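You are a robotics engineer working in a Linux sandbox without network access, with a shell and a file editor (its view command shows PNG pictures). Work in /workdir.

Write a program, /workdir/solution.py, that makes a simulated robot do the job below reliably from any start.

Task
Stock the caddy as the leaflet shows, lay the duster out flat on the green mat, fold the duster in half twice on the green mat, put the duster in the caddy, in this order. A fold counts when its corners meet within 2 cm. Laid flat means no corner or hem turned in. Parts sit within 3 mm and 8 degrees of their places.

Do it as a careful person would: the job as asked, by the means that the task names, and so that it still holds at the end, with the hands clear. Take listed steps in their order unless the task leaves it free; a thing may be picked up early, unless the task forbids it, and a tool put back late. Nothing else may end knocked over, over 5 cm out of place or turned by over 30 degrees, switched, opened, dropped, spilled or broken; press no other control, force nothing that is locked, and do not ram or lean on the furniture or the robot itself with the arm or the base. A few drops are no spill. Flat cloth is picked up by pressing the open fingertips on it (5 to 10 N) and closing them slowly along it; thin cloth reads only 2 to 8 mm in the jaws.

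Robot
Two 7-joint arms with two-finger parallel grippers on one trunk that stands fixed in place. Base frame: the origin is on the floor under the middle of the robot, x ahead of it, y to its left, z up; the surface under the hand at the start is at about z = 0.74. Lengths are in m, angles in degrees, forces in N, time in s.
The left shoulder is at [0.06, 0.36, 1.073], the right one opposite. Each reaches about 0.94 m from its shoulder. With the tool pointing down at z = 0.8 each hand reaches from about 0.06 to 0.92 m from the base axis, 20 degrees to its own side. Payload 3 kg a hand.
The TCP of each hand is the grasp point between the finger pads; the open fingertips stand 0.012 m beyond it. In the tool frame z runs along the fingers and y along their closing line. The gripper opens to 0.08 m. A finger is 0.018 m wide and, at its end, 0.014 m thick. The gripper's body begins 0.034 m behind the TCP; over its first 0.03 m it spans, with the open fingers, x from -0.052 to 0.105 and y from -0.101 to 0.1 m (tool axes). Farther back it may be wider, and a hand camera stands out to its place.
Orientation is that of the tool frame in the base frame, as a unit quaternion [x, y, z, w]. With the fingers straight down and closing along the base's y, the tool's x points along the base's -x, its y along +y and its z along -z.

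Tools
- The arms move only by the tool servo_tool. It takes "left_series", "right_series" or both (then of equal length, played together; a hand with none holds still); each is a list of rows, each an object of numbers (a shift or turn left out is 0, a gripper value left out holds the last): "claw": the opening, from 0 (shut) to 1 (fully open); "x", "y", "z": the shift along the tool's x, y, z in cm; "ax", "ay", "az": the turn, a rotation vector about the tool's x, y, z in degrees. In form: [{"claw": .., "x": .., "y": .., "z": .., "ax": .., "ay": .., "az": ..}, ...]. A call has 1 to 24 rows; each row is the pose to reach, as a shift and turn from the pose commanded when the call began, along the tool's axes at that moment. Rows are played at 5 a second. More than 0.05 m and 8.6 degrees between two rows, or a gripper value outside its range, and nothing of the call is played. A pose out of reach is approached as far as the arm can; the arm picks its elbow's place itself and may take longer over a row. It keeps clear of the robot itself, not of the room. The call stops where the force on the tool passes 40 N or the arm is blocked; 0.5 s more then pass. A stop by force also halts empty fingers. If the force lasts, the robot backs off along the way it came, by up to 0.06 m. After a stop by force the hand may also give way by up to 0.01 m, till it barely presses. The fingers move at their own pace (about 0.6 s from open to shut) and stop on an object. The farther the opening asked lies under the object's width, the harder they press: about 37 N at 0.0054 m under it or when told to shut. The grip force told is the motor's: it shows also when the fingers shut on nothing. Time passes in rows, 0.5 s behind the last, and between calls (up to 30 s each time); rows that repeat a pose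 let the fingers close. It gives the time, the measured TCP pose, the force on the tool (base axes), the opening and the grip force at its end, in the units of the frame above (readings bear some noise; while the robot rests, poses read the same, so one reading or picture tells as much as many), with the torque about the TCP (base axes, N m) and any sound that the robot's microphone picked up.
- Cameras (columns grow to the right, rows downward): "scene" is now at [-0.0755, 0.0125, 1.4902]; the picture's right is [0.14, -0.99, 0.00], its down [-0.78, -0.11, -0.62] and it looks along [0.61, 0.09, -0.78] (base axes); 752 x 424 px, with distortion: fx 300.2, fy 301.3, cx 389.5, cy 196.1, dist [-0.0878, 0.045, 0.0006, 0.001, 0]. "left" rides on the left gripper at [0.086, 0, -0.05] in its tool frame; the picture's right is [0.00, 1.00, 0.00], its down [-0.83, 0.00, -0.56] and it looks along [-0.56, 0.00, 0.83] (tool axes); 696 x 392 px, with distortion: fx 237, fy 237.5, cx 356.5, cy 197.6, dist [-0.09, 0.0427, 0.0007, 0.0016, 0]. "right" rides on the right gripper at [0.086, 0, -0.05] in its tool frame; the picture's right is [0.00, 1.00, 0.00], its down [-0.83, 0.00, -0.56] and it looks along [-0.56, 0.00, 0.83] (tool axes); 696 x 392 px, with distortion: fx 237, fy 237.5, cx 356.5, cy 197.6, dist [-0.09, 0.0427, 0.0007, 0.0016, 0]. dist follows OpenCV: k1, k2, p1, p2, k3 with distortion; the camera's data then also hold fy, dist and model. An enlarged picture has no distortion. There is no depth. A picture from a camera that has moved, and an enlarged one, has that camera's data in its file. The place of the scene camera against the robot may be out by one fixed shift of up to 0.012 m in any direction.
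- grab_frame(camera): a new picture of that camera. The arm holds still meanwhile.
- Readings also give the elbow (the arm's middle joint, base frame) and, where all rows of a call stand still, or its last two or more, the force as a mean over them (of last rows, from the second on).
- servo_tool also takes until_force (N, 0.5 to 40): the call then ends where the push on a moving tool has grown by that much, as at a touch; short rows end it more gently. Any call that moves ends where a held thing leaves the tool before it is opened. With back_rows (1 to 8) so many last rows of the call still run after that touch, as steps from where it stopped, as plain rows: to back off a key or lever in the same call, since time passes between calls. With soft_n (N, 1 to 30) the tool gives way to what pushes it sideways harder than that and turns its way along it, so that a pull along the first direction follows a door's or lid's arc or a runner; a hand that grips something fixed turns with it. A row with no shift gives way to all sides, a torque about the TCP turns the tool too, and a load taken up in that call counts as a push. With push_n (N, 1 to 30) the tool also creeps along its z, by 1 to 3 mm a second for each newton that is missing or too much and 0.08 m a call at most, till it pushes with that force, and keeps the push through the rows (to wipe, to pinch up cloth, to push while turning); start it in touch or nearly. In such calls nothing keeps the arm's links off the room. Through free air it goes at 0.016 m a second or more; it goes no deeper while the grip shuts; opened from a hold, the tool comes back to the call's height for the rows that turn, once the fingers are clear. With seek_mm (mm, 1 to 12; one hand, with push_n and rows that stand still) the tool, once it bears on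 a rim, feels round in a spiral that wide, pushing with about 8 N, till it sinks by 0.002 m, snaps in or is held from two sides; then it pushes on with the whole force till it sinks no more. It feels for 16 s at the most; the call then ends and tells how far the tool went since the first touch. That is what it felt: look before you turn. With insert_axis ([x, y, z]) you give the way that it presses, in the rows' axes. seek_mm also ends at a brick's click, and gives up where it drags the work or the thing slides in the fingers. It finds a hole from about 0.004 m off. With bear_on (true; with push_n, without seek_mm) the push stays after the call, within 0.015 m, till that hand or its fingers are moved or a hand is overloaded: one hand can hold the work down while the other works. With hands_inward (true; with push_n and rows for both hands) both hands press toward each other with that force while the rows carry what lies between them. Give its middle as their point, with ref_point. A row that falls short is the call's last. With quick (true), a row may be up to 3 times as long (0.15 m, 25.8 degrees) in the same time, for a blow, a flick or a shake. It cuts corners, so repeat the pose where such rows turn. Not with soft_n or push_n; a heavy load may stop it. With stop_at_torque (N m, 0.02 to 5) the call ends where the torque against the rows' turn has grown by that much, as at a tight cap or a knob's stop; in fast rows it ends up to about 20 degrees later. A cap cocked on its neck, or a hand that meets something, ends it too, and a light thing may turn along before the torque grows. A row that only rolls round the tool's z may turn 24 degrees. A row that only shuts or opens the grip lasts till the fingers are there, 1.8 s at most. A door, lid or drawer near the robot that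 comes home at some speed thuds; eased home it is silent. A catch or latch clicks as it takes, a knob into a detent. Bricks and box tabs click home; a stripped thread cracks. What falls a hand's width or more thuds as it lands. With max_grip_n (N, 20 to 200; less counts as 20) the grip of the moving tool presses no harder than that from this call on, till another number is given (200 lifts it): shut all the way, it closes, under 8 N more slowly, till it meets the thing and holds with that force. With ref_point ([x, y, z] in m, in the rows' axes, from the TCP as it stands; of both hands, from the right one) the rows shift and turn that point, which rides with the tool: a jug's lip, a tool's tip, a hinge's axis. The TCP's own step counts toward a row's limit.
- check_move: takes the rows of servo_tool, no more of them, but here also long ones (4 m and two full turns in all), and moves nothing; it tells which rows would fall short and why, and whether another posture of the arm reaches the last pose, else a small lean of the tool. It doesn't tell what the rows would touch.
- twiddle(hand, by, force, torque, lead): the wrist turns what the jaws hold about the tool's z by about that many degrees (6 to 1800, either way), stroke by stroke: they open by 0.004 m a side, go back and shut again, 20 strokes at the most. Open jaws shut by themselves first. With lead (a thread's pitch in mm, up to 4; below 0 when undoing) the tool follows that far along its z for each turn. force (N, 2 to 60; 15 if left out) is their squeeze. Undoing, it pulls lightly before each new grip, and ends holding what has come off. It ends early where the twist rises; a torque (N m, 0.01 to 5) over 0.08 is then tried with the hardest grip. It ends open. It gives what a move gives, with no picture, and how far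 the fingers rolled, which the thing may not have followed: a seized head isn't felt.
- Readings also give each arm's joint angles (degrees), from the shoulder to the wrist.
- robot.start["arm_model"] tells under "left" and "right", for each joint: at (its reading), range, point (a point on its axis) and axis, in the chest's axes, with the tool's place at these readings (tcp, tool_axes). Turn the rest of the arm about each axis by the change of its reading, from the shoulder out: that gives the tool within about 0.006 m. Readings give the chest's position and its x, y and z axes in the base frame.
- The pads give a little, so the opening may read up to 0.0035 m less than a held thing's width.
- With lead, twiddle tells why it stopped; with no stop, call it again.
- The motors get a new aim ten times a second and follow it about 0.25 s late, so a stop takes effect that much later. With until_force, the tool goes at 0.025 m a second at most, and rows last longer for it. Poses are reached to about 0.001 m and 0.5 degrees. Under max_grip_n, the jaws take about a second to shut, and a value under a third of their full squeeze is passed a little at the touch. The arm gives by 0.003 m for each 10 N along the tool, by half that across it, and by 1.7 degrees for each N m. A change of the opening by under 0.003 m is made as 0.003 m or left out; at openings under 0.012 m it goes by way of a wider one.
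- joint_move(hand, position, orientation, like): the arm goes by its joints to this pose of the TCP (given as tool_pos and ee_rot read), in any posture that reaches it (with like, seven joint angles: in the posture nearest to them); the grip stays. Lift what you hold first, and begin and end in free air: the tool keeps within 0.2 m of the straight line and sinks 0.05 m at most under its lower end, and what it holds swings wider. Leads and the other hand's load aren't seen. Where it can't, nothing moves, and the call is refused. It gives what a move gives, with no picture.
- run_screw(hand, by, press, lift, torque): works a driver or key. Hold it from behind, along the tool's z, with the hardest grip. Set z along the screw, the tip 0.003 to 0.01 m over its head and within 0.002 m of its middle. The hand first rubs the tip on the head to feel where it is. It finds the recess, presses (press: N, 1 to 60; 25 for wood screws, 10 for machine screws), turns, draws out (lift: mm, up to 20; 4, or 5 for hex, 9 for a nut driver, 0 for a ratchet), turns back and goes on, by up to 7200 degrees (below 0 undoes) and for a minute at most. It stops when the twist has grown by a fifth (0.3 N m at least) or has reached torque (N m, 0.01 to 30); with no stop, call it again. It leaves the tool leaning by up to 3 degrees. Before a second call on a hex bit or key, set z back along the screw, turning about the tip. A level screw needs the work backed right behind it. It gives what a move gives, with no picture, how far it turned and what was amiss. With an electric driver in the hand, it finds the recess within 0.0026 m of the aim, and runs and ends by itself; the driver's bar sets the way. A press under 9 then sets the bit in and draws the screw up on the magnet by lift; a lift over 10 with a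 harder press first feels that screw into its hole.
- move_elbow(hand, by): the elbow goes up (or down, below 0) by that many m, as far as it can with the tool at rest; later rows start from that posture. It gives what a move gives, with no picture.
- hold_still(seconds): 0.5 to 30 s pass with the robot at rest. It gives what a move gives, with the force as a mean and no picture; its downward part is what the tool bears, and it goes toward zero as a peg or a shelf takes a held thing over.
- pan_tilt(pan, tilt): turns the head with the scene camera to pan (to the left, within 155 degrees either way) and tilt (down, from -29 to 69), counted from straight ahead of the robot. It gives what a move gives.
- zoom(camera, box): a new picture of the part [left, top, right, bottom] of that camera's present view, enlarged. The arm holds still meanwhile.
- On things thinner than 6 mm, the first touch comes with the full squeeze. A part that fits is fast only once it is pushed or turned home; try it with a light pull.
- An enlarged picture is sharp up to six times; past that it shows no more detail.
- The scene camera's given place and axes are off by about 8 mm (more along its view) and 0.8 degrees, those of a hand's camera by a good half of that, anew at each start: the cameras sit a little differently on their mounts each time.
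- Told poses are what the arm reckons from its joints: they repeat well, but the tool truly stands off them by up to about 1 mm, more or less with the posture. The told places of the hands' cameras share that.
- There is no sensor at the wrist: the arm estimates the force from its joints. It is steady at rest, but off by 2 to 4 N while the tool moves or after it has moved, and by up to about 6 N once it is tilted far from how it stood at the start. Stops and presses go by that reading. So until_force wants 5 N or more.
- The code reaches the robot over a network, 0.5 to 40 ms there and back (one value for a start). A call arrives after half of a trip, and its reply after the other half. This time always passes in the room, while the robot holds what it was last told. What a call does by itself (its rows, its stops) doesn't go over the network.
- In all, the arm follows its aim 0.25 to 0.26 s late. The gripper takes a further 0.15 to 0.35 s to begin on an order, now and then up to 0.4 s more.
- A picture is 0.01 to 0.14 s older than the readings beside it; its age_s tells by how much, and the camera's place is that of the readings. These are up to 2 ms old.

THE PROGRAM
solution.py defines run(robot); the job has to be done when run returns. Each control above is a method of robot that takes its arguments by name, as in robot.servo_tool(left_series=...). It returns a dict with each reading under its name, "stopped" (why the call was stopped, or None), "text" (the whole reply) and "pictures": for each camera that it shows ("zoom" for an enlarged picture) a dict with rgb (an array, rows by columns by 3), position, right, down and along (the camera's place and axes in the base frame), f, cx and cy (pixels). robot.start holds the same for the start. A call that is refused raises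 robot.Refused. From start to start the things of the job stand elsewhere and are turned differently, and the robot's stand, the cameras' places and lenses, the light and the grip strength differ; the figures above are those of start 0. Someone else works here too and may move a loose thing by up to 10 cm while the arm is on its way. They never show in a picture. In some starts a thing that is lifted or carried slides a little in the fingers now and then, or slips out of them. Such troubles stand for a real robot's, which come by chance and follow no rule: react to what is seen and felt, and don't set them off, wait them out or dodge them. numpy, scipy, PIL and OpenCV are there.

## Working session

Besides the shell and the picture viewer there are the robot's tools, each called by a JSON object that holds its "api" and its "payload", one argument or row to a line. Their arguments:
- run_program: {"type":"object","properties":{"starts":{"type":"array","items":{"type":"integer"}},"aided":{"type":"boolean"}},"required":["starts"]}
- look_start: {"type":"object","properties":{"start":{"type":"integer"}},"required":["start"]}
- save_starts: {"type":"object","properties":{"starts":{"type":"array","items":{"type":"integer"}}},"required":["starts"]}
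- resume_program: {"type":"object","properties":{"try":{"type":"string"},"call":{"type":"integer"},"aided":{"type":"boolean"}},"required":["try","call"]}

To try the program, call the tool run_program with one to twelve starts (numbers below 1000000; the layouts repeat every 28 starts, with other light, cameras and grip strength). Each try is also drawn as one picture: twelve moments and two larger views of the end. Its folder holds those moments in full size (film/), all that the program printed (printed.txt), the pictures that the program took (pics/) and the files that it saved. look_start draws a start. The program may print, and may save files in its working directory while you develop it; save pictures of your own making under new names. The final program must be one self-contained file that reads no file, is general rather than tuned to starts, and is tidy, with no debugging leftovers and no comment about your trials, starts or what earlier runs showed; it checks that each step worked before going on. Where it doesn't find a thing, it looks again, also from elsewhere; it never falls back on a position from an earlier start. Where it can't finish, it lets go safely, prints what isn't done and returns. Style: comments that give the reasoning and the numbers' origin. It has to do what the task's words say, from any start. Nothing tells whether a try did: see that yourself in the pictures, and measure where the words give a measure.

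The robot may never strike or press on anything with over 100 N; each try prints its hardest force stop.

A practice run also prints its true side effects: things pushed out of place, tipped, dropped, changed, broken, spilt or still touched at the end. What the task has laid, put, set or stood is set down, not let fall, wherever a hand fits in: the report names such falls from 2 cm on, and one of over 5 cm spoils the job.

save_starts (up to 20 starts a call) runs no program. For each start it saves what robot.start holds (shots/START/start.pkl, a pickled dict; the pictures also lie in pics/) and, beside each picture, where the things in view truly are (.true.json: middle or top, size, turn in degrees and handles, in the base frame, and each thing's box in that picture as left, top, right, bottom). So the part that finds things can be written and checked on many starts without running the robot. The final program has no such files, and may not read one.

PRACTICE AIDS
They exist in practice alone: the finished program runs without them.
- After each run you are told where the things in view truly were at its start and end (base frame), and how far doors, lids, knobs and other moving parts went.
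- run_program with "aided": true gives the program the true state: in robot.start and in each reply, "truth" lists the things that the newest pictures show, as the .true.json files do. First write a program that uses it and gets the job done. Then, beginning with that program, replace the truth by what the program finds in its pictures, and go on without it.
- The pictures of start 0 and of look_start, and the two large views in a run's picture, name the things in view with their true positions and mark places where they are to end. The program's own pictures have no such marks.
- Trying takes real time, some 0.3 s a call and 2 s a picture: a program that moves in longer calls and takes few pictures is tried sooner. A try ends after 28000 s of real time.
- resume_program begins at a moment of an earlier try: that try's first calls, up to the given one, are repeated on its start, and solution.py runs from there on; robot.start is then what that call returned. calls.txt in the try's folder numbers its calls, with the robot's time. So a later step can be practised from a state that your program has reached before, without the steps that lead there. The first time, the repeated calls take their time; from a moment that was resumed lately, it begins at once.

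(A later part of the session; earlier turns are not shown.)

```bash
cd /workdir && cat src/30_arm.py src/40_table.py
```

```text
# -------------------------------------------------------------------------------------- arms

def hand_points(opening):
    """Points on the outside of the gripper in the tool frame, close enough to meet a thin tube.

    The body is 0.064 thick; only its plug and the camera stand out to the told limits."""
    body = itertools.product(np.linspace(-0.032, 0.032, 6), np.linspace(-0.101, 0.101, 17), [-0.034])
    shoulders = itertools.product([-0.032, 0.032], np.linspace(-0.101, 0.101, 5), [-0.1])
    plug = itertools.product([-0.052], [-0.03, 0.0, 0.03], [-0.045, -0.1])
    camera = itertools.product([0.05, 0.065, 0.08, 0.093, 0.105], [-0.024, -0.008, 0.008, 0.024], [-0.034])
    profile = [(0, TIP), (0.007, TIP), (0.014, TIP), (0.014, -0.004), (0.021, -0.015), (0.028, -0.025)]
    fingers = [(x, s * (opening / 2 + y), z) for x in (-0.009, 0, 0.009) for s in (-1, 1) for y, z in profile]
    return np.array([*body, *shoulders, *plug, *camera, (0.112, 0, -0.07), *fingers])


class Arm:
    """Kinematics of one arm from robot.start["arm_model"], for many postures at once."""

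    # Balls that fill the hand and the wrist: x, y, z in the tool frame, and the radius.
    HAND_BALLS = np.array([[0, 0, -0.012, 0.026], [0.086, 0, -0.055, 0.028], [-0.035, 0, -0.075, 0.02]]
                          + [[0, y, -0.066, 0.036] for y in (-0.07, -0.035, 0, 0.035, 0.07)]
                          + [[0, 0, -0.13, 0.05], [0, 0, -0.185, 0.055], [0, 0, -0.24, 0.055]])
    RADII = np.r_[HAND_BALLS[:, 3], 0.075, 0.07, 0.065, 0.065, 0.08, 0.07, 0.07, 0.08]

    def __init__(self, model, origin, axes):
        self.zero = np.radians(model["at"])
        self.low, self.high = np.radians(model["range"]).T
        self.points = np.array(model["point"]) @ axes.T + origin
        self.axes = np.array([unit(axes @ a) for a in model["axis"]])
        self.tcp = axes @ model["tcp"] + origin
        self.tool = Rotation.from_matrix(axes @ np.transpose(model["tool_axes"])).as_matrix()
        self.shoulder = self.points[0]

    def forward(self, q):
        """TCP, tool axes, and the point and axis of each joint."""
        turn, shift = np.tile(np.eye(3), (len(q), 1, 1)), np.zeros((len(q), 3))
        points, axes = np.zeros((2, len(q), 7, 3))
        for i in range(7):
            points[:, i], axes[:, i] = turn @ self.points[i] + shift, turn @ self.axes[i]
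            cross, by = np.cross(np.eye(3), self.axes[i]), (q[:, i] - self.zero[i])[:, None, None]
            turn = turn @ (np.eye(3) + np.sin(by) * cross + (1 - np.cos(by)) * (cross @ cross))
            shift = points[:, i] - turn @ self.points[i]
        return turn @ self.tcp + shift, turn @ self.tool, points, axes

    def guess(self, p, R):
        """The elbow-up posture, swung towards p and rolled towards R."""
        q = np.tile(np.radians([0.0, 15, 0, 125, 0, 40, 0]), (len(p), 1))
        tcp, tool, _, axes = (a[0] for a in self.forward(q[:1]))
        out = p - self.shoulder
        swing = wrap(np.degrees(np.arctan2(out[:, 1], out[:, 0])) - heading(tcp - self.shoulder))
        roll = np.degrees(np.arctan2(R[:, 1, 1], R[:, 0, 1])) - heading(tool[:, 1]) - swing
        middle = np.degrees(self.low[6] + self.high[6]) / 2
        q[:, 0] = np.radians(swing * np.sign(axes[0, 2]))
        q[:, 6] = np.radians(middle + wrap(roll * np.sign(axes[6, 2]) - middle))
        return q

    def solve(self, p, R, q, steps=12):
        """Postures near q that bring the tool to p and R, and by how much they miss.

        Damped least squares; the spare freedom keeps the elbow upright, as the robot does."""
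        for _ in range(steps):
            q = np.clip(q, self.low, self.high)
            tcp, tool, points, axes = self.forward(q)
            miss = np.c_[p - tcp, 0.3 * Rotation.from_matrix(R @ tool.transpose(0, 2, 1)).as_rotvec()]
            J = np.concatenate([np.cross(axes, tcp[:, None] - points), 0.3 * axes], 2).transpose(0, 2, 1)
            wish = -0.3 * q * [0, 0, 1, 0, 0, 0, 0]
            step = np.linalg.solve(J @ J.transpose(0, 2, 1) + 3e-4 * np.eye(6), miss[..., None] - J @ wish[..., None])
            step = (J.transpose(0, 2, 1) @ step)[..., 0] + wish
            q = q + step / np.maximum(1, np.abs(step).max(1) / 0.4)[:, None]
        return np.clip(q, self.low, self.high), np.linalg.norm(miss, axis=1)

    def strain(self, q):
        """0 in the free range; 1 for each joint at its limit or for an elbow all but straight."""
        low = np.where(np.arange(7) == 3, np.radians(30), self.low)
        room = np.degrees(np.minimum(q - low, self.high - q)) / [15, 15, 15, 9, 15, 15, 20]
        return (np.maximum(0, 1 - room) ** 2).sum(-1)

    def balls(self, q):
        """Centres of the balls that fill the arm, from the fingers up to the shoulder."""
        tcp, tool, points, _ = self.forward(q)
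        shoulder, upper, elbow, wrist = points[:, 0], points[:, 2], points[:, 3], points[:, 5]
        links = [wrist + (elbow - wrist) * f for f in (0, 0.25, 0.5, 0.75, 1)]
        links += [shoulder + (upper - shoulder) * f for f in (0.8, 0.4, 0)]
        return np.concatenate([tcp[:, None] + self.HAND_BALLS[:, :3] @ tool.transpose(0, 2, 1), np.stack(links, 1)], 1)


def arms_apart(balls, others):
    """The gap between two arms for each pair of postures."""
    gaps = np.linalg.norm(balls[:, :, None] - others[:, None], axis=-1) - Arm.RADII[:, None] - Arm.RADII
    return gaps.min((1, 2))


def other(hand):
    return HANDS[hand == "left"]


class Rig:
    """The robot as seen from the table: readings, pictures, planning and moves."""

    def __init__(self, robot):
        self.robot, self.last = robot, robot.start
        self.mounts = {hand: np.zeros(6) for hand in HANDS}   # each camera's shift and turn off its told place
        self.greys = {camera: np.full(3, 140.0) for camera in HANDS + ("scene",)}
        self.loads = {hand: np.zeros((0, 3)) for hand in HANDS}   # points of what a hand holds, in its frame
        self.solids = {}
        self.set_frame(np.array([0, 0, TABLE_HEIGHT]), np.eye(3))

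    def set_frame(self, origin, axes):
        self.origin, self.axes = origin, axes
        start = self.robot.start
        chest = axes.T @ (start["chest position"] - origin), axes.T @ np.transpose(start["chest axes"])
        self.arms = {hand: Arm(start["arm_model"][hand], *chest) for hand in HANDS}

    def shift_frame(self, shift, turn):
        self.set_frame(self.origin + self.axes @ shift, self.axes @ spin(turn))

    def call(self, name, **arguments):
        reply = getattr(self.robot, name)(**arguments)
        if "left_tool_pos" in reply:
            self.last = reply
        return reply

    # Readings and pictures.

    def pose(self, hand):
        return (self.axes.T @ (self.last[hand + "_tool_pos"] - self.origin),
                self.axes.T @ Rotation.from_quat(self.last[hand + "_ee_rot"]).as_matrix())

    def joints(self, hand):
        return np.radians(self.last[hand + "_joint angles"])[None]

    def opening(self, hand):
        return self.last[hand + "_width"]

    def force(self, hand):
        return self.axes.T @ self.last[hand + "_ft_force"]

    def view(self, camera, picture):
        position = self.axes.T @ (picture["position"] - self.origin)
        axes = self.axes.T @ np.stack([picture[k] for k in ("right", "down", "along")], 1)
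        if camera in HANDS:
            mount = self.mounts[camera]
            position, axes = position + axes @ mount[:3], axes @ Rotation.from_rotvec(mount[3:]).as_matrix()
        return View(camera, picture, position, axes, self.greys[camera], self.opening(camera) if camera in HANDS else 0)

    def look(self, camera):
        return self.view(camera, self.call("grab_frame", camera=camera)["pictures"][camera])

    def zoom(self, view, points):
        """An enlargement of the part of `view` that holds these points."""
        uv = view.pixels(np.reshape(points, (-1, 3)))[0]
        size = np.array(view.rgb.shape[1::-1])
        low = np.clip(uv.min(0), 0, size - 20)
        box = np.r_[low, np.clip(uv.max(0), low + 20, size)]
        return self.view(view.camera, self.call("zoom", camera=view.camera, box=box.tolist())["pictures"]["zoom"])

    # Planning.

    def clearance(self, hand, q, opening, ignore=()):
        """For each posture, the smallest gap between this arm and the things in the room."""
        arm = self.arms[hand]
        tcp, tool = arm.forward(q)[:2]
        points = tcp[:, None] + np.r_[hand_points(opening), self.loads[hand]] @ tool.transpose(0, 2, 1)
        balls = arm.balls(q)[:, 8:-3]
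        gap = np.full(len(q), 0.1)
        for name, solid in self.solids.items():
            if name not in ignore:
                gap = np.minimum(gap, (solid.distance(balls) - arm.RADII[8:-3]).min(1))
                near = solid.distance(tcp) < 0.2
                gap[near] = np.minimum(gap[near], solid.distance(points[near]).min(1))
        return gap

    def weigh(self, hand, paths, opening=FULL_OPENING, ignore=(), start=None):
        """Cost and postures of each path (a list of poses); a cost over 10 rules a path out.

        The cost rises as joints near their limits and as gaps shrink below 25 mm."""
        arm = self.arms[hand]
        P, R = (np.array([[pose[i] for pose in path] for path in paths]) for i in (0, 1))
        q = arm.guess(P[:, 0], R[:, 0]) if start is None else np.repeat(start, len(P), 0)
        postures, cost = [], np.zeros(len(P))
        for k in range(P.shape[1]):
            q, miss = arm.solve(P[:, k], R[:, k], q, 12 if k else 25)
            tight = np.maximum(0, 1 - self.clearance(hand, q, opening, ignore) / 0.025)
            cost = np.maximum(cost, 8 * arm.strain(q) + 3000 * np.maximum(0, miss - 0.001) + 10 * tight ** 2)
            postures.append(q)
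        return cost, np.stack(postures, 1)

    def effort(self, hand, q):
        """A small cost for how far the joints have to go to these postures."""
        return 0.2 * np.abs(q - self.joints(hand)).max(-1)

    # Moves.

    def play(self, tracks, **options):
        """Send rows of (position, axes, opening or None) for one hand or both; None unless stopped."""
        for first in range(0, max(map(len, tracks.values())), ROWS):
            series = {}
            for hand, track in tracks.items():
                p0, R0 = self.pose(hand)
                series[hand + "_series"] = rows = []
                for p, R, opening in track[first:first + ROWS]:
                    step = np.r_[100 * R0.T @ (p - p0), Rotation.from_matrix(R0.T @ R).as_rotvec(degrees=True)]
                    rows.append(dict(zip(("x", "y", "z", "ax", "ay", "az"), step.tolist())))
                    if opening is not None:
                        rows[-1]["claw"] = float(np.clip(opening / FULL_OPENING, 0, 1))
            stopped = self.call("servo_tool", **series, **options)["stopped"]
            if stopped:
                return stopped
        return None

    def glide(self, paths, speed=0.2, opening=None, ease=2, rest=0, **options):
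        """Go through the poses of each hand's path in step, gathering speed over `ease` rows."""
        paths = {hand: [self.pose(hand)] + list(path) for hand, path in paths.items()}
        spans = np.max([[max(length(b[0] - a[0]) / min(speed / 5, ROW_SHIFT), angle_between(a[1], b[1]) / ROW_TURN, 1e-3)
                         for a, b in zip(path, path[1:])] for path in paths.values()], 0)
        marks = np.r_[0, np.cumsum(spans)]
        count = math.ceil(marks[-1]) + 2 * (ease - 1)
        pace = np.minimum(ease, np.minimum(np.arange(1, count + 1), np.arange(count, 0, -1)))
        times = np.minimum(np.cumsum(pace) / pace.sum(), 1) * marks[-1]
        times = np.r_[times, [marks[-1]] * rest]
        tracks = {}
        for hand, path in paths.items():
            positions = np.stack([np.interp(times, marks, [p[i] for p, _ in path]) for i in range(3)], 1)
            axes = Slerp(marks, Rotation.from_matrix([R for _, R in path]))(times).as_matrix()
            tracks[hand] = [(p, R, opening) for p, R in zip(positions, axes)]
        return self.play(tracks, **options)

    def route(self, hand, goal, posture, floor=0.0, opening=FULL_OPENING):
        """Poses that lead to the goal over everything in the way, and their smallest gap.

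        The hand rises, crosses as the joints would (which keeps the wrist's roll in range and the
        hand off its own shoulder) and comes down. The lowest crossing with room to spare is taken."""
        arm, (p, R), best = self.arms[hand], self.pose(hand), None
        others = self.arms[other(hand)].balls(self.joints(other(hand)))
        for height in floor + np.array([0, 0.03, 0.06, 0.1, 0.14, 0.19, 0.24, 0.3, 0.36]):
            ends = np.array([at(p, max(p[2], height)), at(goal[0], max(goal[0][2], height))])
            q = arm.solve(ends, np.array([R, goal[1]]), np.r_[self.joints(hand), posture[None]])[0]
            share = np.linspace(0, 1, 13)[:, None]
            q = q[0] + (q[1] - q[0]) * share
            tcp, tool = arm.forward(q)[:2]
            tcp[:, 2] = ends[0, 2] + (ends[1, 2] - ends[0, 2]) * share[:, 0]
            q, miss = arm.solve(tcp, tool, q, 6)
            gaps = np.minimum(self.clearance(hand, q, opening), arms_apart(arm.balls(q), others))
            gap = (gaps - 3 * miss).min()
            if best is None or gap > best[1] + 0.003:
                best = list(zip(tcp, tool)) + [goal], gap
            if gap > 0.025:
                break
        return best

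    def travel(self, hand, goal, posture=None, floor=0.0, opening=None, speed=0.22):
        """Bring the tool to the goal through free air; the other arm makes way if it has to."""
        if posture is None:
            posture = self.weigh(hand, [[goal]])[1][0, 0]
        for _ in range(3):
            span = max(self.opening(hand), opening or 0)
            path, gap = self.route(hand, goal, posture, floor, span)
            if gap < 0.015 and not self.parked(other(hand)) and not len(self.loads[other(hand)]):
                self.park(other(hand))
                path = self.route(hand, goal, posture, floor, span)[0]
            if "left the tool" in (self.glide({hand: path}, speed, opening) or ""):
                return False
            if self.reached(hand, goal):
                return True
        return False

    def reached(self, hand, goal, within=0.005):
        p, R = self.pose(hand)
        return length(p - goal[0]) < within and angle_between(R, goal[1]) < 3

    def parking(self, hand):
        """A pose out to the arm's own side, higher than the leaflets, the tallest things about."""
        swing = heading(self.axes[0]) + (65 if hand == "left" else -65)
        return at(self.arms[hand].shoulder[:2] + 0.4 * way(swing), 0.36), downward(swing + 180)

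    def parked(self, hand):
        return length(self.pose(hand)[0] - self.parking(hand)[0]) < 0.03

    def park(self, hand):
        if not self.parked(hand):
            goal = self.parking(hand)
            posture = self.weigh(hand, [[goal]])[1][0, 0]
            self.glide({hand: self.route(hand, goal, posture, opening=self.opening(hand))[0]}, 0.22)

    def set_opening(self, hands, opening, rows=4):
        """The fingers begin up to 0.75 s late, so the pose is repeated till they are there."""
        rows = [{"claw": float(opening / FULL_OPENING)}] * rows
        return self.call("servo_tool", **{hand + "_series": rows for hand in hands})["stopped"]


def vantage(target, distance, side, lean):
    """The tool's pose from which its camera has the target in the middle of its free field.

    That field runs from the picture's top (-6 degrees off the tool's z) to the fingers (50)."""
    R = downward(side, lean)
    sight = R @ [-math.sin(math.radians(22)), 0, math.cos(math.radians(22))]
    return np.asarray(target) - distance * sight - R @ CAMERA, R


def look_from(rig, hands, target, distance, sides=range(0, 360, 15), leans=(22, 10, 0), opening=None):
    """Look at the target from the first of the leans that comes easily to one of these hands."""
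    options = []
    for hand in hands:
        poses = [vantage(target, distance, side, lean) for lean in leans for side in sides]
        cost, q = rig.weigh(hand, [[pose] for pose in poses])
        cost += rig.effort(hand, q[:, 0]) + 0.8 * np.repeat(np.arange(len(leans)), len(sides))
        i = np.argmin(cost)
        options.append((cost[i], hand, poses[i], q[i, 0]))
    _, hand, pose, posture = min(options, key=lambda option: option[0])
    rig.park(other(hand))
    rig.travel(hand, pose, posture, opening=opening)
    return rig.look(hand)


# --------------------------------------------------------------------------------- the table

def mat_in(view):
    """Middle and heading of the mat in a picture of the room, or None."""
    step = 0.004
    grid = level_grid([0.5, 0], [0.55, 0.9], MAT_TOP, step)
    rgb, seen = view.colours(grid)
    green = ndimage.binary_opening(seen & (greenness(rgb) > 0.1 * rgb.sum(-1)), iterations=2)
    for blob in itertools.islice(blobs(green), 3):
        corners = cv2.boxPoints(cv2.minAreaRect(grid[blob][:, :2].astype(np.float32))).astype(float)
        sides = corners[1] - corners[0], corners[2] - corners[1]
        if all(0.28 < length(side) < 0.38 for side in sides) and blob.sum() * step ** 2 > 0.06:
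            # Of the mat's four headings, the table's x is the one that points away from the robot.
            middle = corners.mean(0)
            return middle, heading(middle) + wrap(heading(sides[0]) - heading(middle), 90)
    return None


def find_table(rig):
    """Set the table's frame roughly, from the head's camera."""
    found = mat_in(rig.view("scene", rig.robot.start["pictures"]["scene"]))
    for pan in (0, 30, -30, 60, -60):
        if found:
            break
        for hand in HANDS:
            rig.park(hand)
        rig.call("pan_tilt", pan=pan, tilt=52)
        found = mat_in(rig.look("scene"))
    if not found:
        raise Unfinished("the green mat is nowhere to be seen")
    rig.shift_frame(at(found[0], 0), found[1])
    keep_out(rig)


def keep_out(rig):
    """Behind the table stands the wall, and the benches to either side carry other people's work
    (up to 0.15 high) and leaflets. Until the caddy's half of the table has been looked at, it counts
    as full up to the height of the tallest part."""
    rig.solids.update({"wall": block([0.47, 0.6], [-1.5, 1.5], 1.5),
                       "right bench": block([0.09, 0.47], [-1.5, -0.222], 0.16),
                       "right leaflet": block([0.29, 0.47], [-1.5, -0.2], 0.275),
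                       "left bench": block([-0.2, 0.47], [0.56, 1.5], 0.05),
                       "left leaflet": block([0.25, 0.47], [0.56, 1.5], 0.275),
                       "leaflet": block([0.185, 0.47], [0.05, 0.53], 0.275),
                       "unseen": block([-0.2, 0.47], [0.18, 0.56], 0.1)})


def mat_edges(view, reach):
    """Points of the mat's outline that show in the view, each with its side's outward normal."""
    normals = np.repeat([[1.0, 0, 0], [0, 1, 0], [-1, 0, 0], [0, -1, 0]], 20, 0)
    along = np.cross(UP, normals) * np.tile(np.linspace(-0.92, 0.92, 20), 4)[:, None]
    points = (normals + along) * at(MAT_HALF, 0) + MAT_TOP * UP
    offsets = edge_offsets(view, points, normals, reach, greenness, 20)
    found = np.isfinite(offsets)
    return (points + normals * offsets[:, None])[found], normals[found]


def fit_mount(views, mount, reach, move_mat):
    """The camera's shift and turn, and the mat's, that best line up the mat's edges in all views."""
    sights = []
    for view in views:
        points, normals = mat_edges(view, reach)
        sights.append((view, (points - view.position) @ view.axes, normals))
    # Expected errors: the camera's as told; the mat's as left by the head's camera.
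    spread = np.r_[[0.005] * 3, [0.01] * 3, [0.02, 0.02, 2.0] if move_mat else [3e-4, 3e-4, 0.05]]

    def misses(x):
        out = []
        for view, rays, normals in sights:
            origin = view.position + view.axes @ x[:3] - at(x[6:8], 0)
            rays = rays @ (view.axes @ Rotation.from_rotvec(x[3:6]).as_matrix()).T
            points = (origin + rays * ((MAT_TOP - origin[2]) / rays[:, 2:])) @ spin(x[8])
            out.append((points * normals).sum(1) - np.abs(normals[:, :2]) @ MAT_HALF)
        return np.concatenate(out)

    x = least_squares(lambda x: np.r_[soften(misses(x) / (reach / 6)), (x + np.r_[mount, 0, 0, 0]) / spread],
                      np.zeros(9), x_scale=spread).x
    return x, np.abs(misses(x))


def calibrate(rig, hand, move_mat):
    """Find how a hand's camera really sits, from views of the mat with the wrist rolled widely.

    The told place is out by some 5 mm, which is more than the play of the parts in their holes."""
    for far in (0.36, 0.32, 0.40):
        # Far views tell the camera's turn; near ones, of one corner from both sides, tell its shift.
        tours = [[vantage([0, -0.06, 0], far, side - roll, 0), vantage(corner, 0.18, side - roll, 0), vantage([0, 0, 0], far, side, 15),
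                  vantage(corner, 0.18, side + roll, 0), vantage([0, 0.12, 0], far, side + roll, 0)]
                 for side in range(0, 360, 20) for roll in (-75, 75) for corner in ([-0.13, -0.14, 0], [0.13, 0.14, 0], [-0.13, 0.14, 0])]
        cost, q = rig.weigh(hand, tours)
        best = np.argmin(cost + rig.effort(hand, q[:, 0]))
        views = []
        for pose, posture in zip(tours[best], q[best]):
            rig.travel(hand, pose, posture, opening=FULL_OPENING)
            views.append(rig.look(hand))
        for reach in (0.04, 0.015, 0.006, 0.005):
            x, misses = fit_mount(views, rig.mounts[hand], reach, move_mat)
            rig.mounts[hand] = rig.mounts[hand] + x[:6]
            if move_mat:
                rig.shift_frame(at(x[6:8], 0), x[8])
            views = [rig.view(hand, view.picture) for view in views]
        if len(misses) > 110 and np.median(misses) < 0.001:
            # The table is lighter than the mat by these factors, whatever the camera's colour cast.
            rgb, seen = views[2].colours(level_grid([0, 0], MAT_HALF, MAT_TOP, 0.01))
            rig.greys[hand] = np.median(rgb[seen & (greenness(rgb) > 20)], 0) * [1.75, 1.27, 1.56]
            return [rig.view(hand, view.picture) for view in views]
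    raise Unfinished("the %s camera can't be lined up with the mat" % hand)
```

```bash
cd /workdir && cat src/60_outline.py src/65_duster.py
```

```text
# ------------------------------------------------------------------------ seeing the duster

def on_table(points, margin=0.0):
    return (np.asarray(points)[..., :2] > TABLE_EDGES + margin).all(-1)


def orange(view, points, caddy):
    """Which of the points show the duster's colour, and which show at all.

    The limit lies halfway between the duster and the mat or table. Wood is nearer to it in hue, so
    the test is stricter on the caddy's walls and on the benches."""
    shades, seen = view.colours(points, view.shades)
    red, green, blue = np.moveaxis(shades, -1, 0)
    wood = ~on_table(points) | caddy.walls(points, 0.012)
    return seen & (red - green > np.where(wood, 0.47, 0.22)) & (green - blue > np.where(wood, 0.3, 0.08)), seen


class Shape:
    """The duster as seen from above: its outline, counter-clockwise, and the tightest box round it."""

    def __init__(self, outline, whole):
        points = outline.astype(np.float32)
        moments = cv2.moments(points * 1000)
        self.outline = outline if cv2.contourArea(points, True) > 0 else outline[::-1]
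        self.whole = whole
        self.area = moments["m00"] / 1e6
        self.middle = np.array([moments["m10"], moments["m01"]]) / moments["m00"] / 1000
        box = cv2.boxPoints(cv2.minAreaRect(points * 1000)).astype(float) / 1000
        self.box = np.array(sorted(box, key=lambda corner: heading(corner - box.mean(0))))
        # The points that lie farthest out towards the corners of the box.
        self.corners = np.array([self.farthest(unit(self.box[i] - self.box[i - 1]) + unit(self.box[i] - self.box[i - 3])) for i in range(4)])

    def farthest(self, direction):
        return self.outline[np.argmax(self.outline @ direction)]

    def around(self, point, radius):
        """The two places where the outline, followed either way from near this point, is that far from it."""
        ring = np.roll(self.outline, -np.argmin(np.linalg.norm(self.outline - point, axis=1)), 0)
        beyond = np.flatnonzero(np.linalg.norm(ring - point, axis=1) > radius)
        return ring[beyond[-1]], ring[beyond[0]]

    def inward(self, point):
        """The way into the cloth from a point of its outline; at a corner, the bisector."""
        before, after = self.around(point, 0.03)
        return leftward(unit(after - before))

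    def ends(self):
        """The two points of the outline that are farthest apart."""
        direction = max((way(angle) for angle in range(0, 180, 3)), key=lambda direction: np.ptp(self.outline @ direction))
        return self.farthest(direction), self.farthest(-direction)

    def hems(self, shortest):
        """Stretches between two bends of the outline that are all but straight and no longer than
        a hem, as (start, end) with the cloth on their left. A hem may be wavy, which draws it in."""
        simple = cv2.approxPolyDP((self.outline * 1000).astype(np.float32), 4, True)[:, 0] / 1000
        bends = []
        for point in simple:
            before, after = self.around(point, 0.025)
            if wrap(heading(after - point) - heading(point - before)) > 25:
                bends.append(np.argmin(np.linalg.norm(self.outline - point, axis=1)))
        for i, j in itertools.permutations(bends, 2):
            stretch = np.roll(self.outline, -i, 0)[:(j - i) % len(self.outline) + 1]
            if shortest < length(stretch[-1] - stretch[0]) < SIDE + 0.012:
                off = (stretch - stretch[0]) @ leftward(unit(stretch[-1] - stretch[0]))
                if -0.012 < off.min() and off.max() < 0.03:
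                    yield stretch[0], stretch[-1]

    def sides(self):
        """From each corner to the next."""
        return np.roll(self.corners, -1, 0) - self.corners

    def holds(self, points, margin=0.0):
        """Which of the points lie more than `margin` inside the outline."""
        outline = (self.outline[::3] * 1000).astype(np.float32)
        return np.array([cv2.pointPolygonTest(outline, tuple(1000 * point[:2]), True) > 1000 * margin for point in points])


def shape_in(view, caddy, middle, half, step):
    """The largest orange patch within `half` of this place, if it is large enough to be the duster."""
    grid = level_grid(middle, half, MAT_TOP + 0.002, step)
    mask, seen = orange(view, grid, caddy)
    patch = next(blobs(ndimage.binary_opening(mask, iterations=2)), None)
    if patch is None or patch.sum() * step ** 2 < 0.004:
        return None
    patch = ndimage.binary_dilation(patch, iterations=3, mask=mask)   # gives the corners their tips back
    outline = max(cv2.findContours(patch.astype(np.uint8), cv2.RETR_EXTERNAL, cv2.CHAIN_APPROX_NONE)[0], key=len)[:, 0]
    whole = not (patch & ~ndimage.binary_erosion(seen, iterations=2)).any()
    return Shape(grid[outline[:, 1], outline[:, 0], :2], whole)


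def find_duster(rig, caddy, expected):
    """Look straight down on the duster: where it is expected, and else all over the table."""
    places = [expected, [0.12, 0], [0.3, 0], [0, 0.3], [0, -0.15], [0.2, 0.3]]
    for _ in range(9):
        if not places:
            break
        view = look_from(rig, HANDS, at(places.pop(0), 0), 0.42, opening=FULL_OPENING)
        shape = shape_in(view, caddy, [0.12, 0.1], [0.36, 0.5], 0.003)
        if shape and shape.whole:
            low, high = shape.outline.min(0) - 0.02, shape.outline.max(0) + 0.02
            enlarged = rig.zoom(view, [at(point + 0.02 * unit(point - shape.middle), 0) for point in shape.outline[::5]])
            return shape_in(enlarged, caddy, (low + high) / 2, (high - low) / 2, 0.001) or shape
        if shape:
            places.insert(0, shape.middle)
    raise Unfinished("the duster can't be found")


# ---------------------------------------------------------------------- handling the duster

# The fingers close along `inward` and end at `point`. With `slide`, the outer finger starts on the
# mat and sweeps the hem up against the inner one, so that the hem stands between the pads and falls
# out flat when they open. `tilt` lowers the outer finger, to get under more than the top layer.
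Grip = namedtuple("Grip", "point inward opening slide tilt")

HOLD = 0.02       # how much of a hem is taken between the pads
INSET = 0.018     # from a corner to the middle of the fingers: their half width and as much to spare
SKIM = 0.0175     # the TCP's height at which the fingertips pass just over one layer on the mat


def hem_grip(edge, inward, hold=HOLD, tilt=0.0):
    opening = hold + 0.008
    return Grip(edge + hold * inward, inward, opening, opening / 2, tilt)


def tip_grip(tip, inward):
    """With a finger to either side of a pointed end."""
    return Grip(tip + 0.02 * inward, leftward(inward), 0.05, 0.0, 0.0)


def stations(grip, points):
    """Waypoints (x, y, z, turn of the hand) that begin at the grip."""
    side = heading(grip.inward) + 90
    return [(*grip.point, SKIM, side)] + [(*xy, z, side + turn) for xy, z, turn in points]


def laying(hang):
    """The hands' way for laying down cloth that hangs this far: (distance before the end, height).

    They come down a little less steeply than the cloth is paid out, which drags its far end by
    0.06 and so pulls it straight."""
    return [(hang + 0.06, hang + 0.065), (hang + 0.06, hang + 0.025), (hang + 0.01, hang - 0.005), (0.045, 0.035), (0.02, SKIM), (0, SKIM)]


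class Duster:
    """Lays the duster out, folds it and puts it away, looking at it anew after every move."""

    def __init__(self, rig, stocking):
        self.rig, self.stocking = rig, stocking
        self.shape = None
        self.trail = None    # the heading of the end that was laid down first, where true hems lie

    def look(self, expected):
        self.shape = find_duster(self.rig, self.stocking.caddy, expected)
        return self.shape

    # Choosing hands and ways.

    def choose(self, options, penalties):
        """The easiest of the options, each of which has waypoints for one grip or for two.

        Gives its cost and index, and for each grip the hand, its poses and its first posture."""
        rig, options, weighed, best = self.rig, np.array(options), {}, None
        count = options.shape[1]
        for hand, j, flip in itertools.product(HANDS, range(count), (0, 180)):
            paths = [[(station[:3], downward(station[3] + flip)) for station in option[j]] for option in options]
            weighed[hand, j, flip] = (paths, *rig.weigh(hand, paths, 0.04))
        for hands, flips in itertools.product(itertools.permutations(HANDS, count), itertools.product((0, 180), repeat=count)):
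            paths, costs, postures = zip(*(weighed[key] for key in zip(hands, range(count), flips)))
            cost = np.sum(costs, 0) + penalties
            if count == 2:
                gaps = arms_apart(*(rig.arms[hand].balls(q.reshape(-1, 7)) for hand, q in zip(hands, postures)))
                cost += 10 * np.maximum(0, 1 - gaps.reshape(len(options), -1).min(1) / 0.03) ** 2
            i = np.argmin(cost)
            if best is None or cost[i] < best[0]:
                best = cost[i], i, [(hand, path[i], q[i, 0]) for hand, path, q in zip(hands, paths, postures)]
        return best

    def free(self, points):
        """Whether cloth can lie at all of these places."""
        points = np.array([at(point, 0.01) for point in points])
        return on_table(points, 0.005).all() and all(solid.distance(points).min() > 0.01 for solid in self.rig.solids.values())

    def plan_lay(self, grips, hang, flat):
        """Where and how to lay the duster down once it hangs from these grips. If it is to come to
        lie flat, that has to be on the mat, with its far hem within reach for folding."""
        middle = np.mean([grip.point for grip in grips], 0)
        line = grips[0].point - grips[1].point if len(grips) == 2 else 0.1 * leftward(grips[0].inward)
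        if flat:
            directions = [axis + off for axis in range(0, 360, 90) for off in (0, -9, 9)]
            centres = level_grid([0, 0], 0.02, 0, 0.02)[..., :2].reshape(-1, 2)
        else:
            directions, centres = range(0, 360, 30), np.array([[x, y] for x in (0, 0.04, 0.08) for y in (-0.04, 0, 0.02)])
        options, penalties, places = [], [], []
        for direction, centre in itertools.product(directions, centres):
            ahead, across = way(direction), way(direction + 90)
            end = centre + (hang - HOLD) / 2 * ahead
            half = SIDE / 2 if flat else length(line) / 2 + 0.01
            front = [end + HOLD * ahead + side * half * across for side in (-1, 1)]
            back = [end - hang * ahead + side * min(half, SIDE / 2) * across for side in (-1, 1)]
            if not ((np.abs(front + back) < MAT_HALF - 0.01).all() if flat else self.free(front + back)):
                continue
            far = max(length(end - hang * ahead - arm.shoulder[:2]) for arm in self.rig.arms.values())
            for turn in wrap(direction + np.array([-90, 90]) - heading(line)):
                if abs(turn) < 150:
                    steps = [(end - before * ahead, z, 1) for before, z in laying(hang)]
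                    top, height = steps[0][:2]
                    steps[:0] = [(middle + (top - middle) * share, height * rise, share) for share, rise in ((0.15, 0.4), (0.6, 0.85))]
                    # The stroke after letting go, and for the planning's sake the next grip.
                    steps += [(end + 0.03 * ahead, SKIM, 1), (end - (hang - HOLD) * ahead, SKIM if flat else 0.15, 1)]
                    options.append([stations(grip, [(xy + spin(share * turn)[:2, :2] @ (grip.point - middle), z, share * turn)
                                                    for xy, z, share in steps]) for grip in grips])
                    penalties.append(0.004 * abs(turn) + 8 * length(centre) + 15 * max(0, far - 0.75))
                    places.append((direction, centre))
        if not options:
            return math.inf, None, None
        cost, i, hands = self.choose(options, np.array(penalties))
        return cost, places[i], [(hand, path[:-1], posture) for hand, path, posture in hands]

    # Pinching and letting go.

    def unmoved(self, hand, grip):
        """Whether the cloth round the grip still lies as it was seen. Raised cloth looks larger from
        the side, so only places well inside and well outside of the outline are compared."""
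        points = level_grid(grip.point, 0.08, MAT_TOP + 0.002, 0.008).reshape(-1, 3)
        cloth, seen = orange(self.rig.look(hand), points, self.stocking.caddy)
        inside, outside = seen & self.shape.holds(points, 0.006), seen & ~self.shape.holds(points, -0.025)
        return (inside & ~cloth).sum() <= 0.08 * inside.sum() + 1 and (outside & cloth).sum() <= 0.15 * outside.sum() + 1

    def has_cloth(self, hand):
        """One layer reads 1.5 mm, and empty jaws read nil."""
        return 0.0006 < self.rig.opening(hand) < 0.02

    def pinch(self, hand, grip):
        """Press the open fingertips on the cloth and close them slowly."""
        rig = self.rig
        p, R = rig.pose(hand)
        slide = at(grip.slide * grip.inward, 0)
        rows = [(p, R, grip.opening)] * 4 + [(p + slide * k / 3, R, grip.opening) for k in (1, 2, 3) if grip.slide]
        rows += [(p + slide, R, grip.opening * k / 5) for k in (4, 3, 2, 1, 0, 0, 0, 0)]
        stopped = rig.play({hand: rows}, push_n=5)
        rig.set_opening([hand], 0, 2)
        return not stopped and self.has_cloth(hand)

    def take(self, grips, hands):
        """Bring the hands over their grips, see that the duster is still there, and pinch it."""
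        rig, low = self.rig, {}
        for grip, (hand, path, _) in zip(grips, hands):
            rise = (grip.opening / 2 + 0.014) * math.sin(math.radians(grip.tilt))
            low[hand] = (at(grip.point - grip.slide * grip.inward, SKIM + rise),
                         spin(-grip.tilt, at(leftward(grip.inward), 0)) @ path[0][1])
        # Each hand comes in by itself, well apart from the other; the last stretch they go together.
        middle = np.mean([p for p, _ in low.values()], 0)
        for grip, (hand, _, posture) in list(zip(grips, hands)) * 2:
            goal = low[hand][0] + 0.3 * (low[hand][0] - middle) + 0.11 * UP, low[hand][1]
            if not rig.reached(hand, goal, 0.03):
                rig.travel(hand, goal, posture, opening=grip.opening)
        rig.glide({hand: [(p + 0.065 * UP, R)] for hand, (p, R) in low.items()}, 0.15)
        if not all(rig.reached(hand, (p + 0.065 * UP, R)) and self.unmoved(hand, grip) for grip, (hand, (p, R)) in zip(grips, low.items())):
            return False
        rig.glide({hand: [(p + 0.015 * UP, R)] for hand, (p, R) in low.items()}, 0.1, ease=1)
        rig.glide({hand: [pose] for hand, pose in low.items()}, 0.025, ease=1, until_force=8)
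        if all(self.pinch(hand, grip) for hand, grip in zip(low, grips)):
            return True
        self.let_go({hand: [] for hand in low})
        return False

    def let_go(self, strokes, opening=0.03):
        """Open, stroke the hem down flat with the back finger, and rise."""
        rig = self.rig
        rig.set_opening(strokes, opening)
        ends = {hand: ([rig.pose(hand)] + stroke)[-1] for hand, stroke in strokes.items()}
        rig.glide({hand: [(p, R), (p + 0.03 * UP, R)] for hand, (p, R) in ends.items()}, 0.06, ease=1)
        rig.glide({hand: [(at(p, max(p[2] + 0.04, 0.12)), R)] for hand, (p, R) in ends.items()}, 0.15)

    # Laying it out.

    def lay(self, grips, hang, flat=False, limit=10):
        """Lift the duster by these grips till it hangs, and lay it down in one drawn-out move.
        False, with nothing moved, if the arms can't do that."""
        rig = self.rig
        cost, place, hands = self.plan_lay(grips, hang, flat)
        if cost > limit:
            return False
        if self.take(grips, hands):
            rig.glide({hand: path[1:4] for hand, path, _ in hands}, 0.15, ease=4, rest=4)
            rig.glide({hand: path[4:-1] for hand, path, _ in hands}, 0.11, ease=3)
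            self.let_go({hand: path[-1:] for hand, path, _ in hands})
            self.trail = place[0] + 180
            self.look(place[1])
        else:
            self.look(self.shape.middle)
        return True

    def spread(self):
        """One move towards laying the duster flat.

        Whatever it hangs from, a corner hangs lowest and is laid down first, with a hem to either
        side of it. Held at both ends of such a hem, the duster lies down more open than before; held
        by its two far ends, it makes a triangle with whole hems; held by a whole hem, it lies flat."""
        shape = self.shape
        if self.trail is not None:
            hems = [(a, b) for a, b in shape.hems(0.165) if unit(b - a) @ way(self.trail + 90) > 0.35]
            for a, b in sorted(hems, key=lambda hem: -length(hem[1] - hem[0]))[:3]:
                grips = [hem_grip(edge, leftward(unit(b - a))) for edge in (shape.around(a, INSET)[1], shape.around(b, INSET)[0])]
                whole = length(b - a) > SIDE - 0.03
                if self.lay(grips, SIDE - 0.015 + (0 if whole else 0.015), whole):
                    return
            a, b = shape.ends()
            if length(b - a) > 0.28 and self.lay([tip_grip(a, unit(b - a)), tip_grip(b, unit(a - b))], 0.17):
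                return
        # A heap is taken by its nearest lobe.
        for direction in ([] if self.trail is None else [self.trail]) + [180, 225, 135, 270, 90, 0]:
            tip = shape.farthest(way(direction))
            if self.lay([tip_grip(tip, shape.inward(tip))], 0.32):
                return
        raise Unfinished("the duster lies out of reach")

    def lies_flat(self):
        shape = self.shape
        return (shape.area > 0.93 * SIDE ** 2 and (np.linalg.norm(shape.corners - shape.box, axis=1) < 0.014).all()
                and (np.abs(shape.outline) < MAT_HALF).all())

    # Folding it.

    def plan_fold(self, choices, end):
        """Each choice is a list of grips with the places where they are to end, and a penalty."""
        options = []
        for moves, _ in choices:
            # An arch a third as high as it is long keeps the carried half slack, so the other stays put.
            arch = [(0.06, 0.035), (0.3, 0.075), (0.5, 0.085), (0.7, 0.07), (0.94, end + 0.013), (1, end)]
            options.append([stations(grip, [(grip.point + (goal - grip.point) * share, z, 0) for share, z in arch]
                                     + [(goal + 0.03 * unit(goal - grip.point), end, 0)]) for grip, goal in moves])
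        return self.choose(options, np.array([penalty for _, penalty in choices]))

    def fold(self, choices, end):
        cost, i, hands = self.plan_fold(choices, end)
        if cost > 15:
            return False
        if self.take([grip for grip, _ in choices[i][0]], hands):
            self.rig.glide({hand: path[1:-1] for hand, path, _ in hands}, 0.1, ease=4)
            self.let_go({hand: path[-1:] for hand, path, _ in hands}, 0.04)
        self.look(self.shape.middle)
        return True

    def fold_first(self):
        """Both hands carry one hem over onto the one across from it."""
        corners, sides, choices = self.shape.corners, self.shape.sides(), []
        for k in range(4):
            along, goal_along = unit(sides[k]), -unit(sides[k - 2])
            moves = [(hem_grip(corners[i] + sign * INSET * along, leftward(along), tilt=1.0),
                      corners[j] + sign * INSET * goal_along - HOLD * leftward(goal_along)) for i, j, sign in ((k, k - 1, 1), (k - 3, k - 2, -1))]
            # The hands keep their distance, and share out any difference in the lengths of the two hems.
            slack = (length(sides[k - 2]) - length(sides[k])) / 2 * goal_along
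            moves = [(grip, goal + sign * slack) for (grip, goal), sign in zip(moves, (1, -1))]
            choices.append((moves, 1 + way(self.trail or 0) @ leftward(along)))
        return self.fold(choices, SKIM + 0.0015)

    def fold_second(self):
        """One hand carries a short edge, both layers of it, over onto the other."""
        corners, sides, choices = self.shape.corners, self.shape.sides(), []
        for k in np.argsort(np.linalg.norm(sides, axis=1))[:2]:
            inward, outward = leftward(unit(sides[k])), -leftward(unit(sides[k - 2]))
            grip = hem_grip(corners[k] + sides[k] / 2, inward, 0.023, 2.5)
            choices.append(([(grip, corners[k - 2] + sides[k - 2] / 2 - 0.023 * outward)], 1 + inward[1]))
        return self.fold(choices, SKIM + 0.0035)
```

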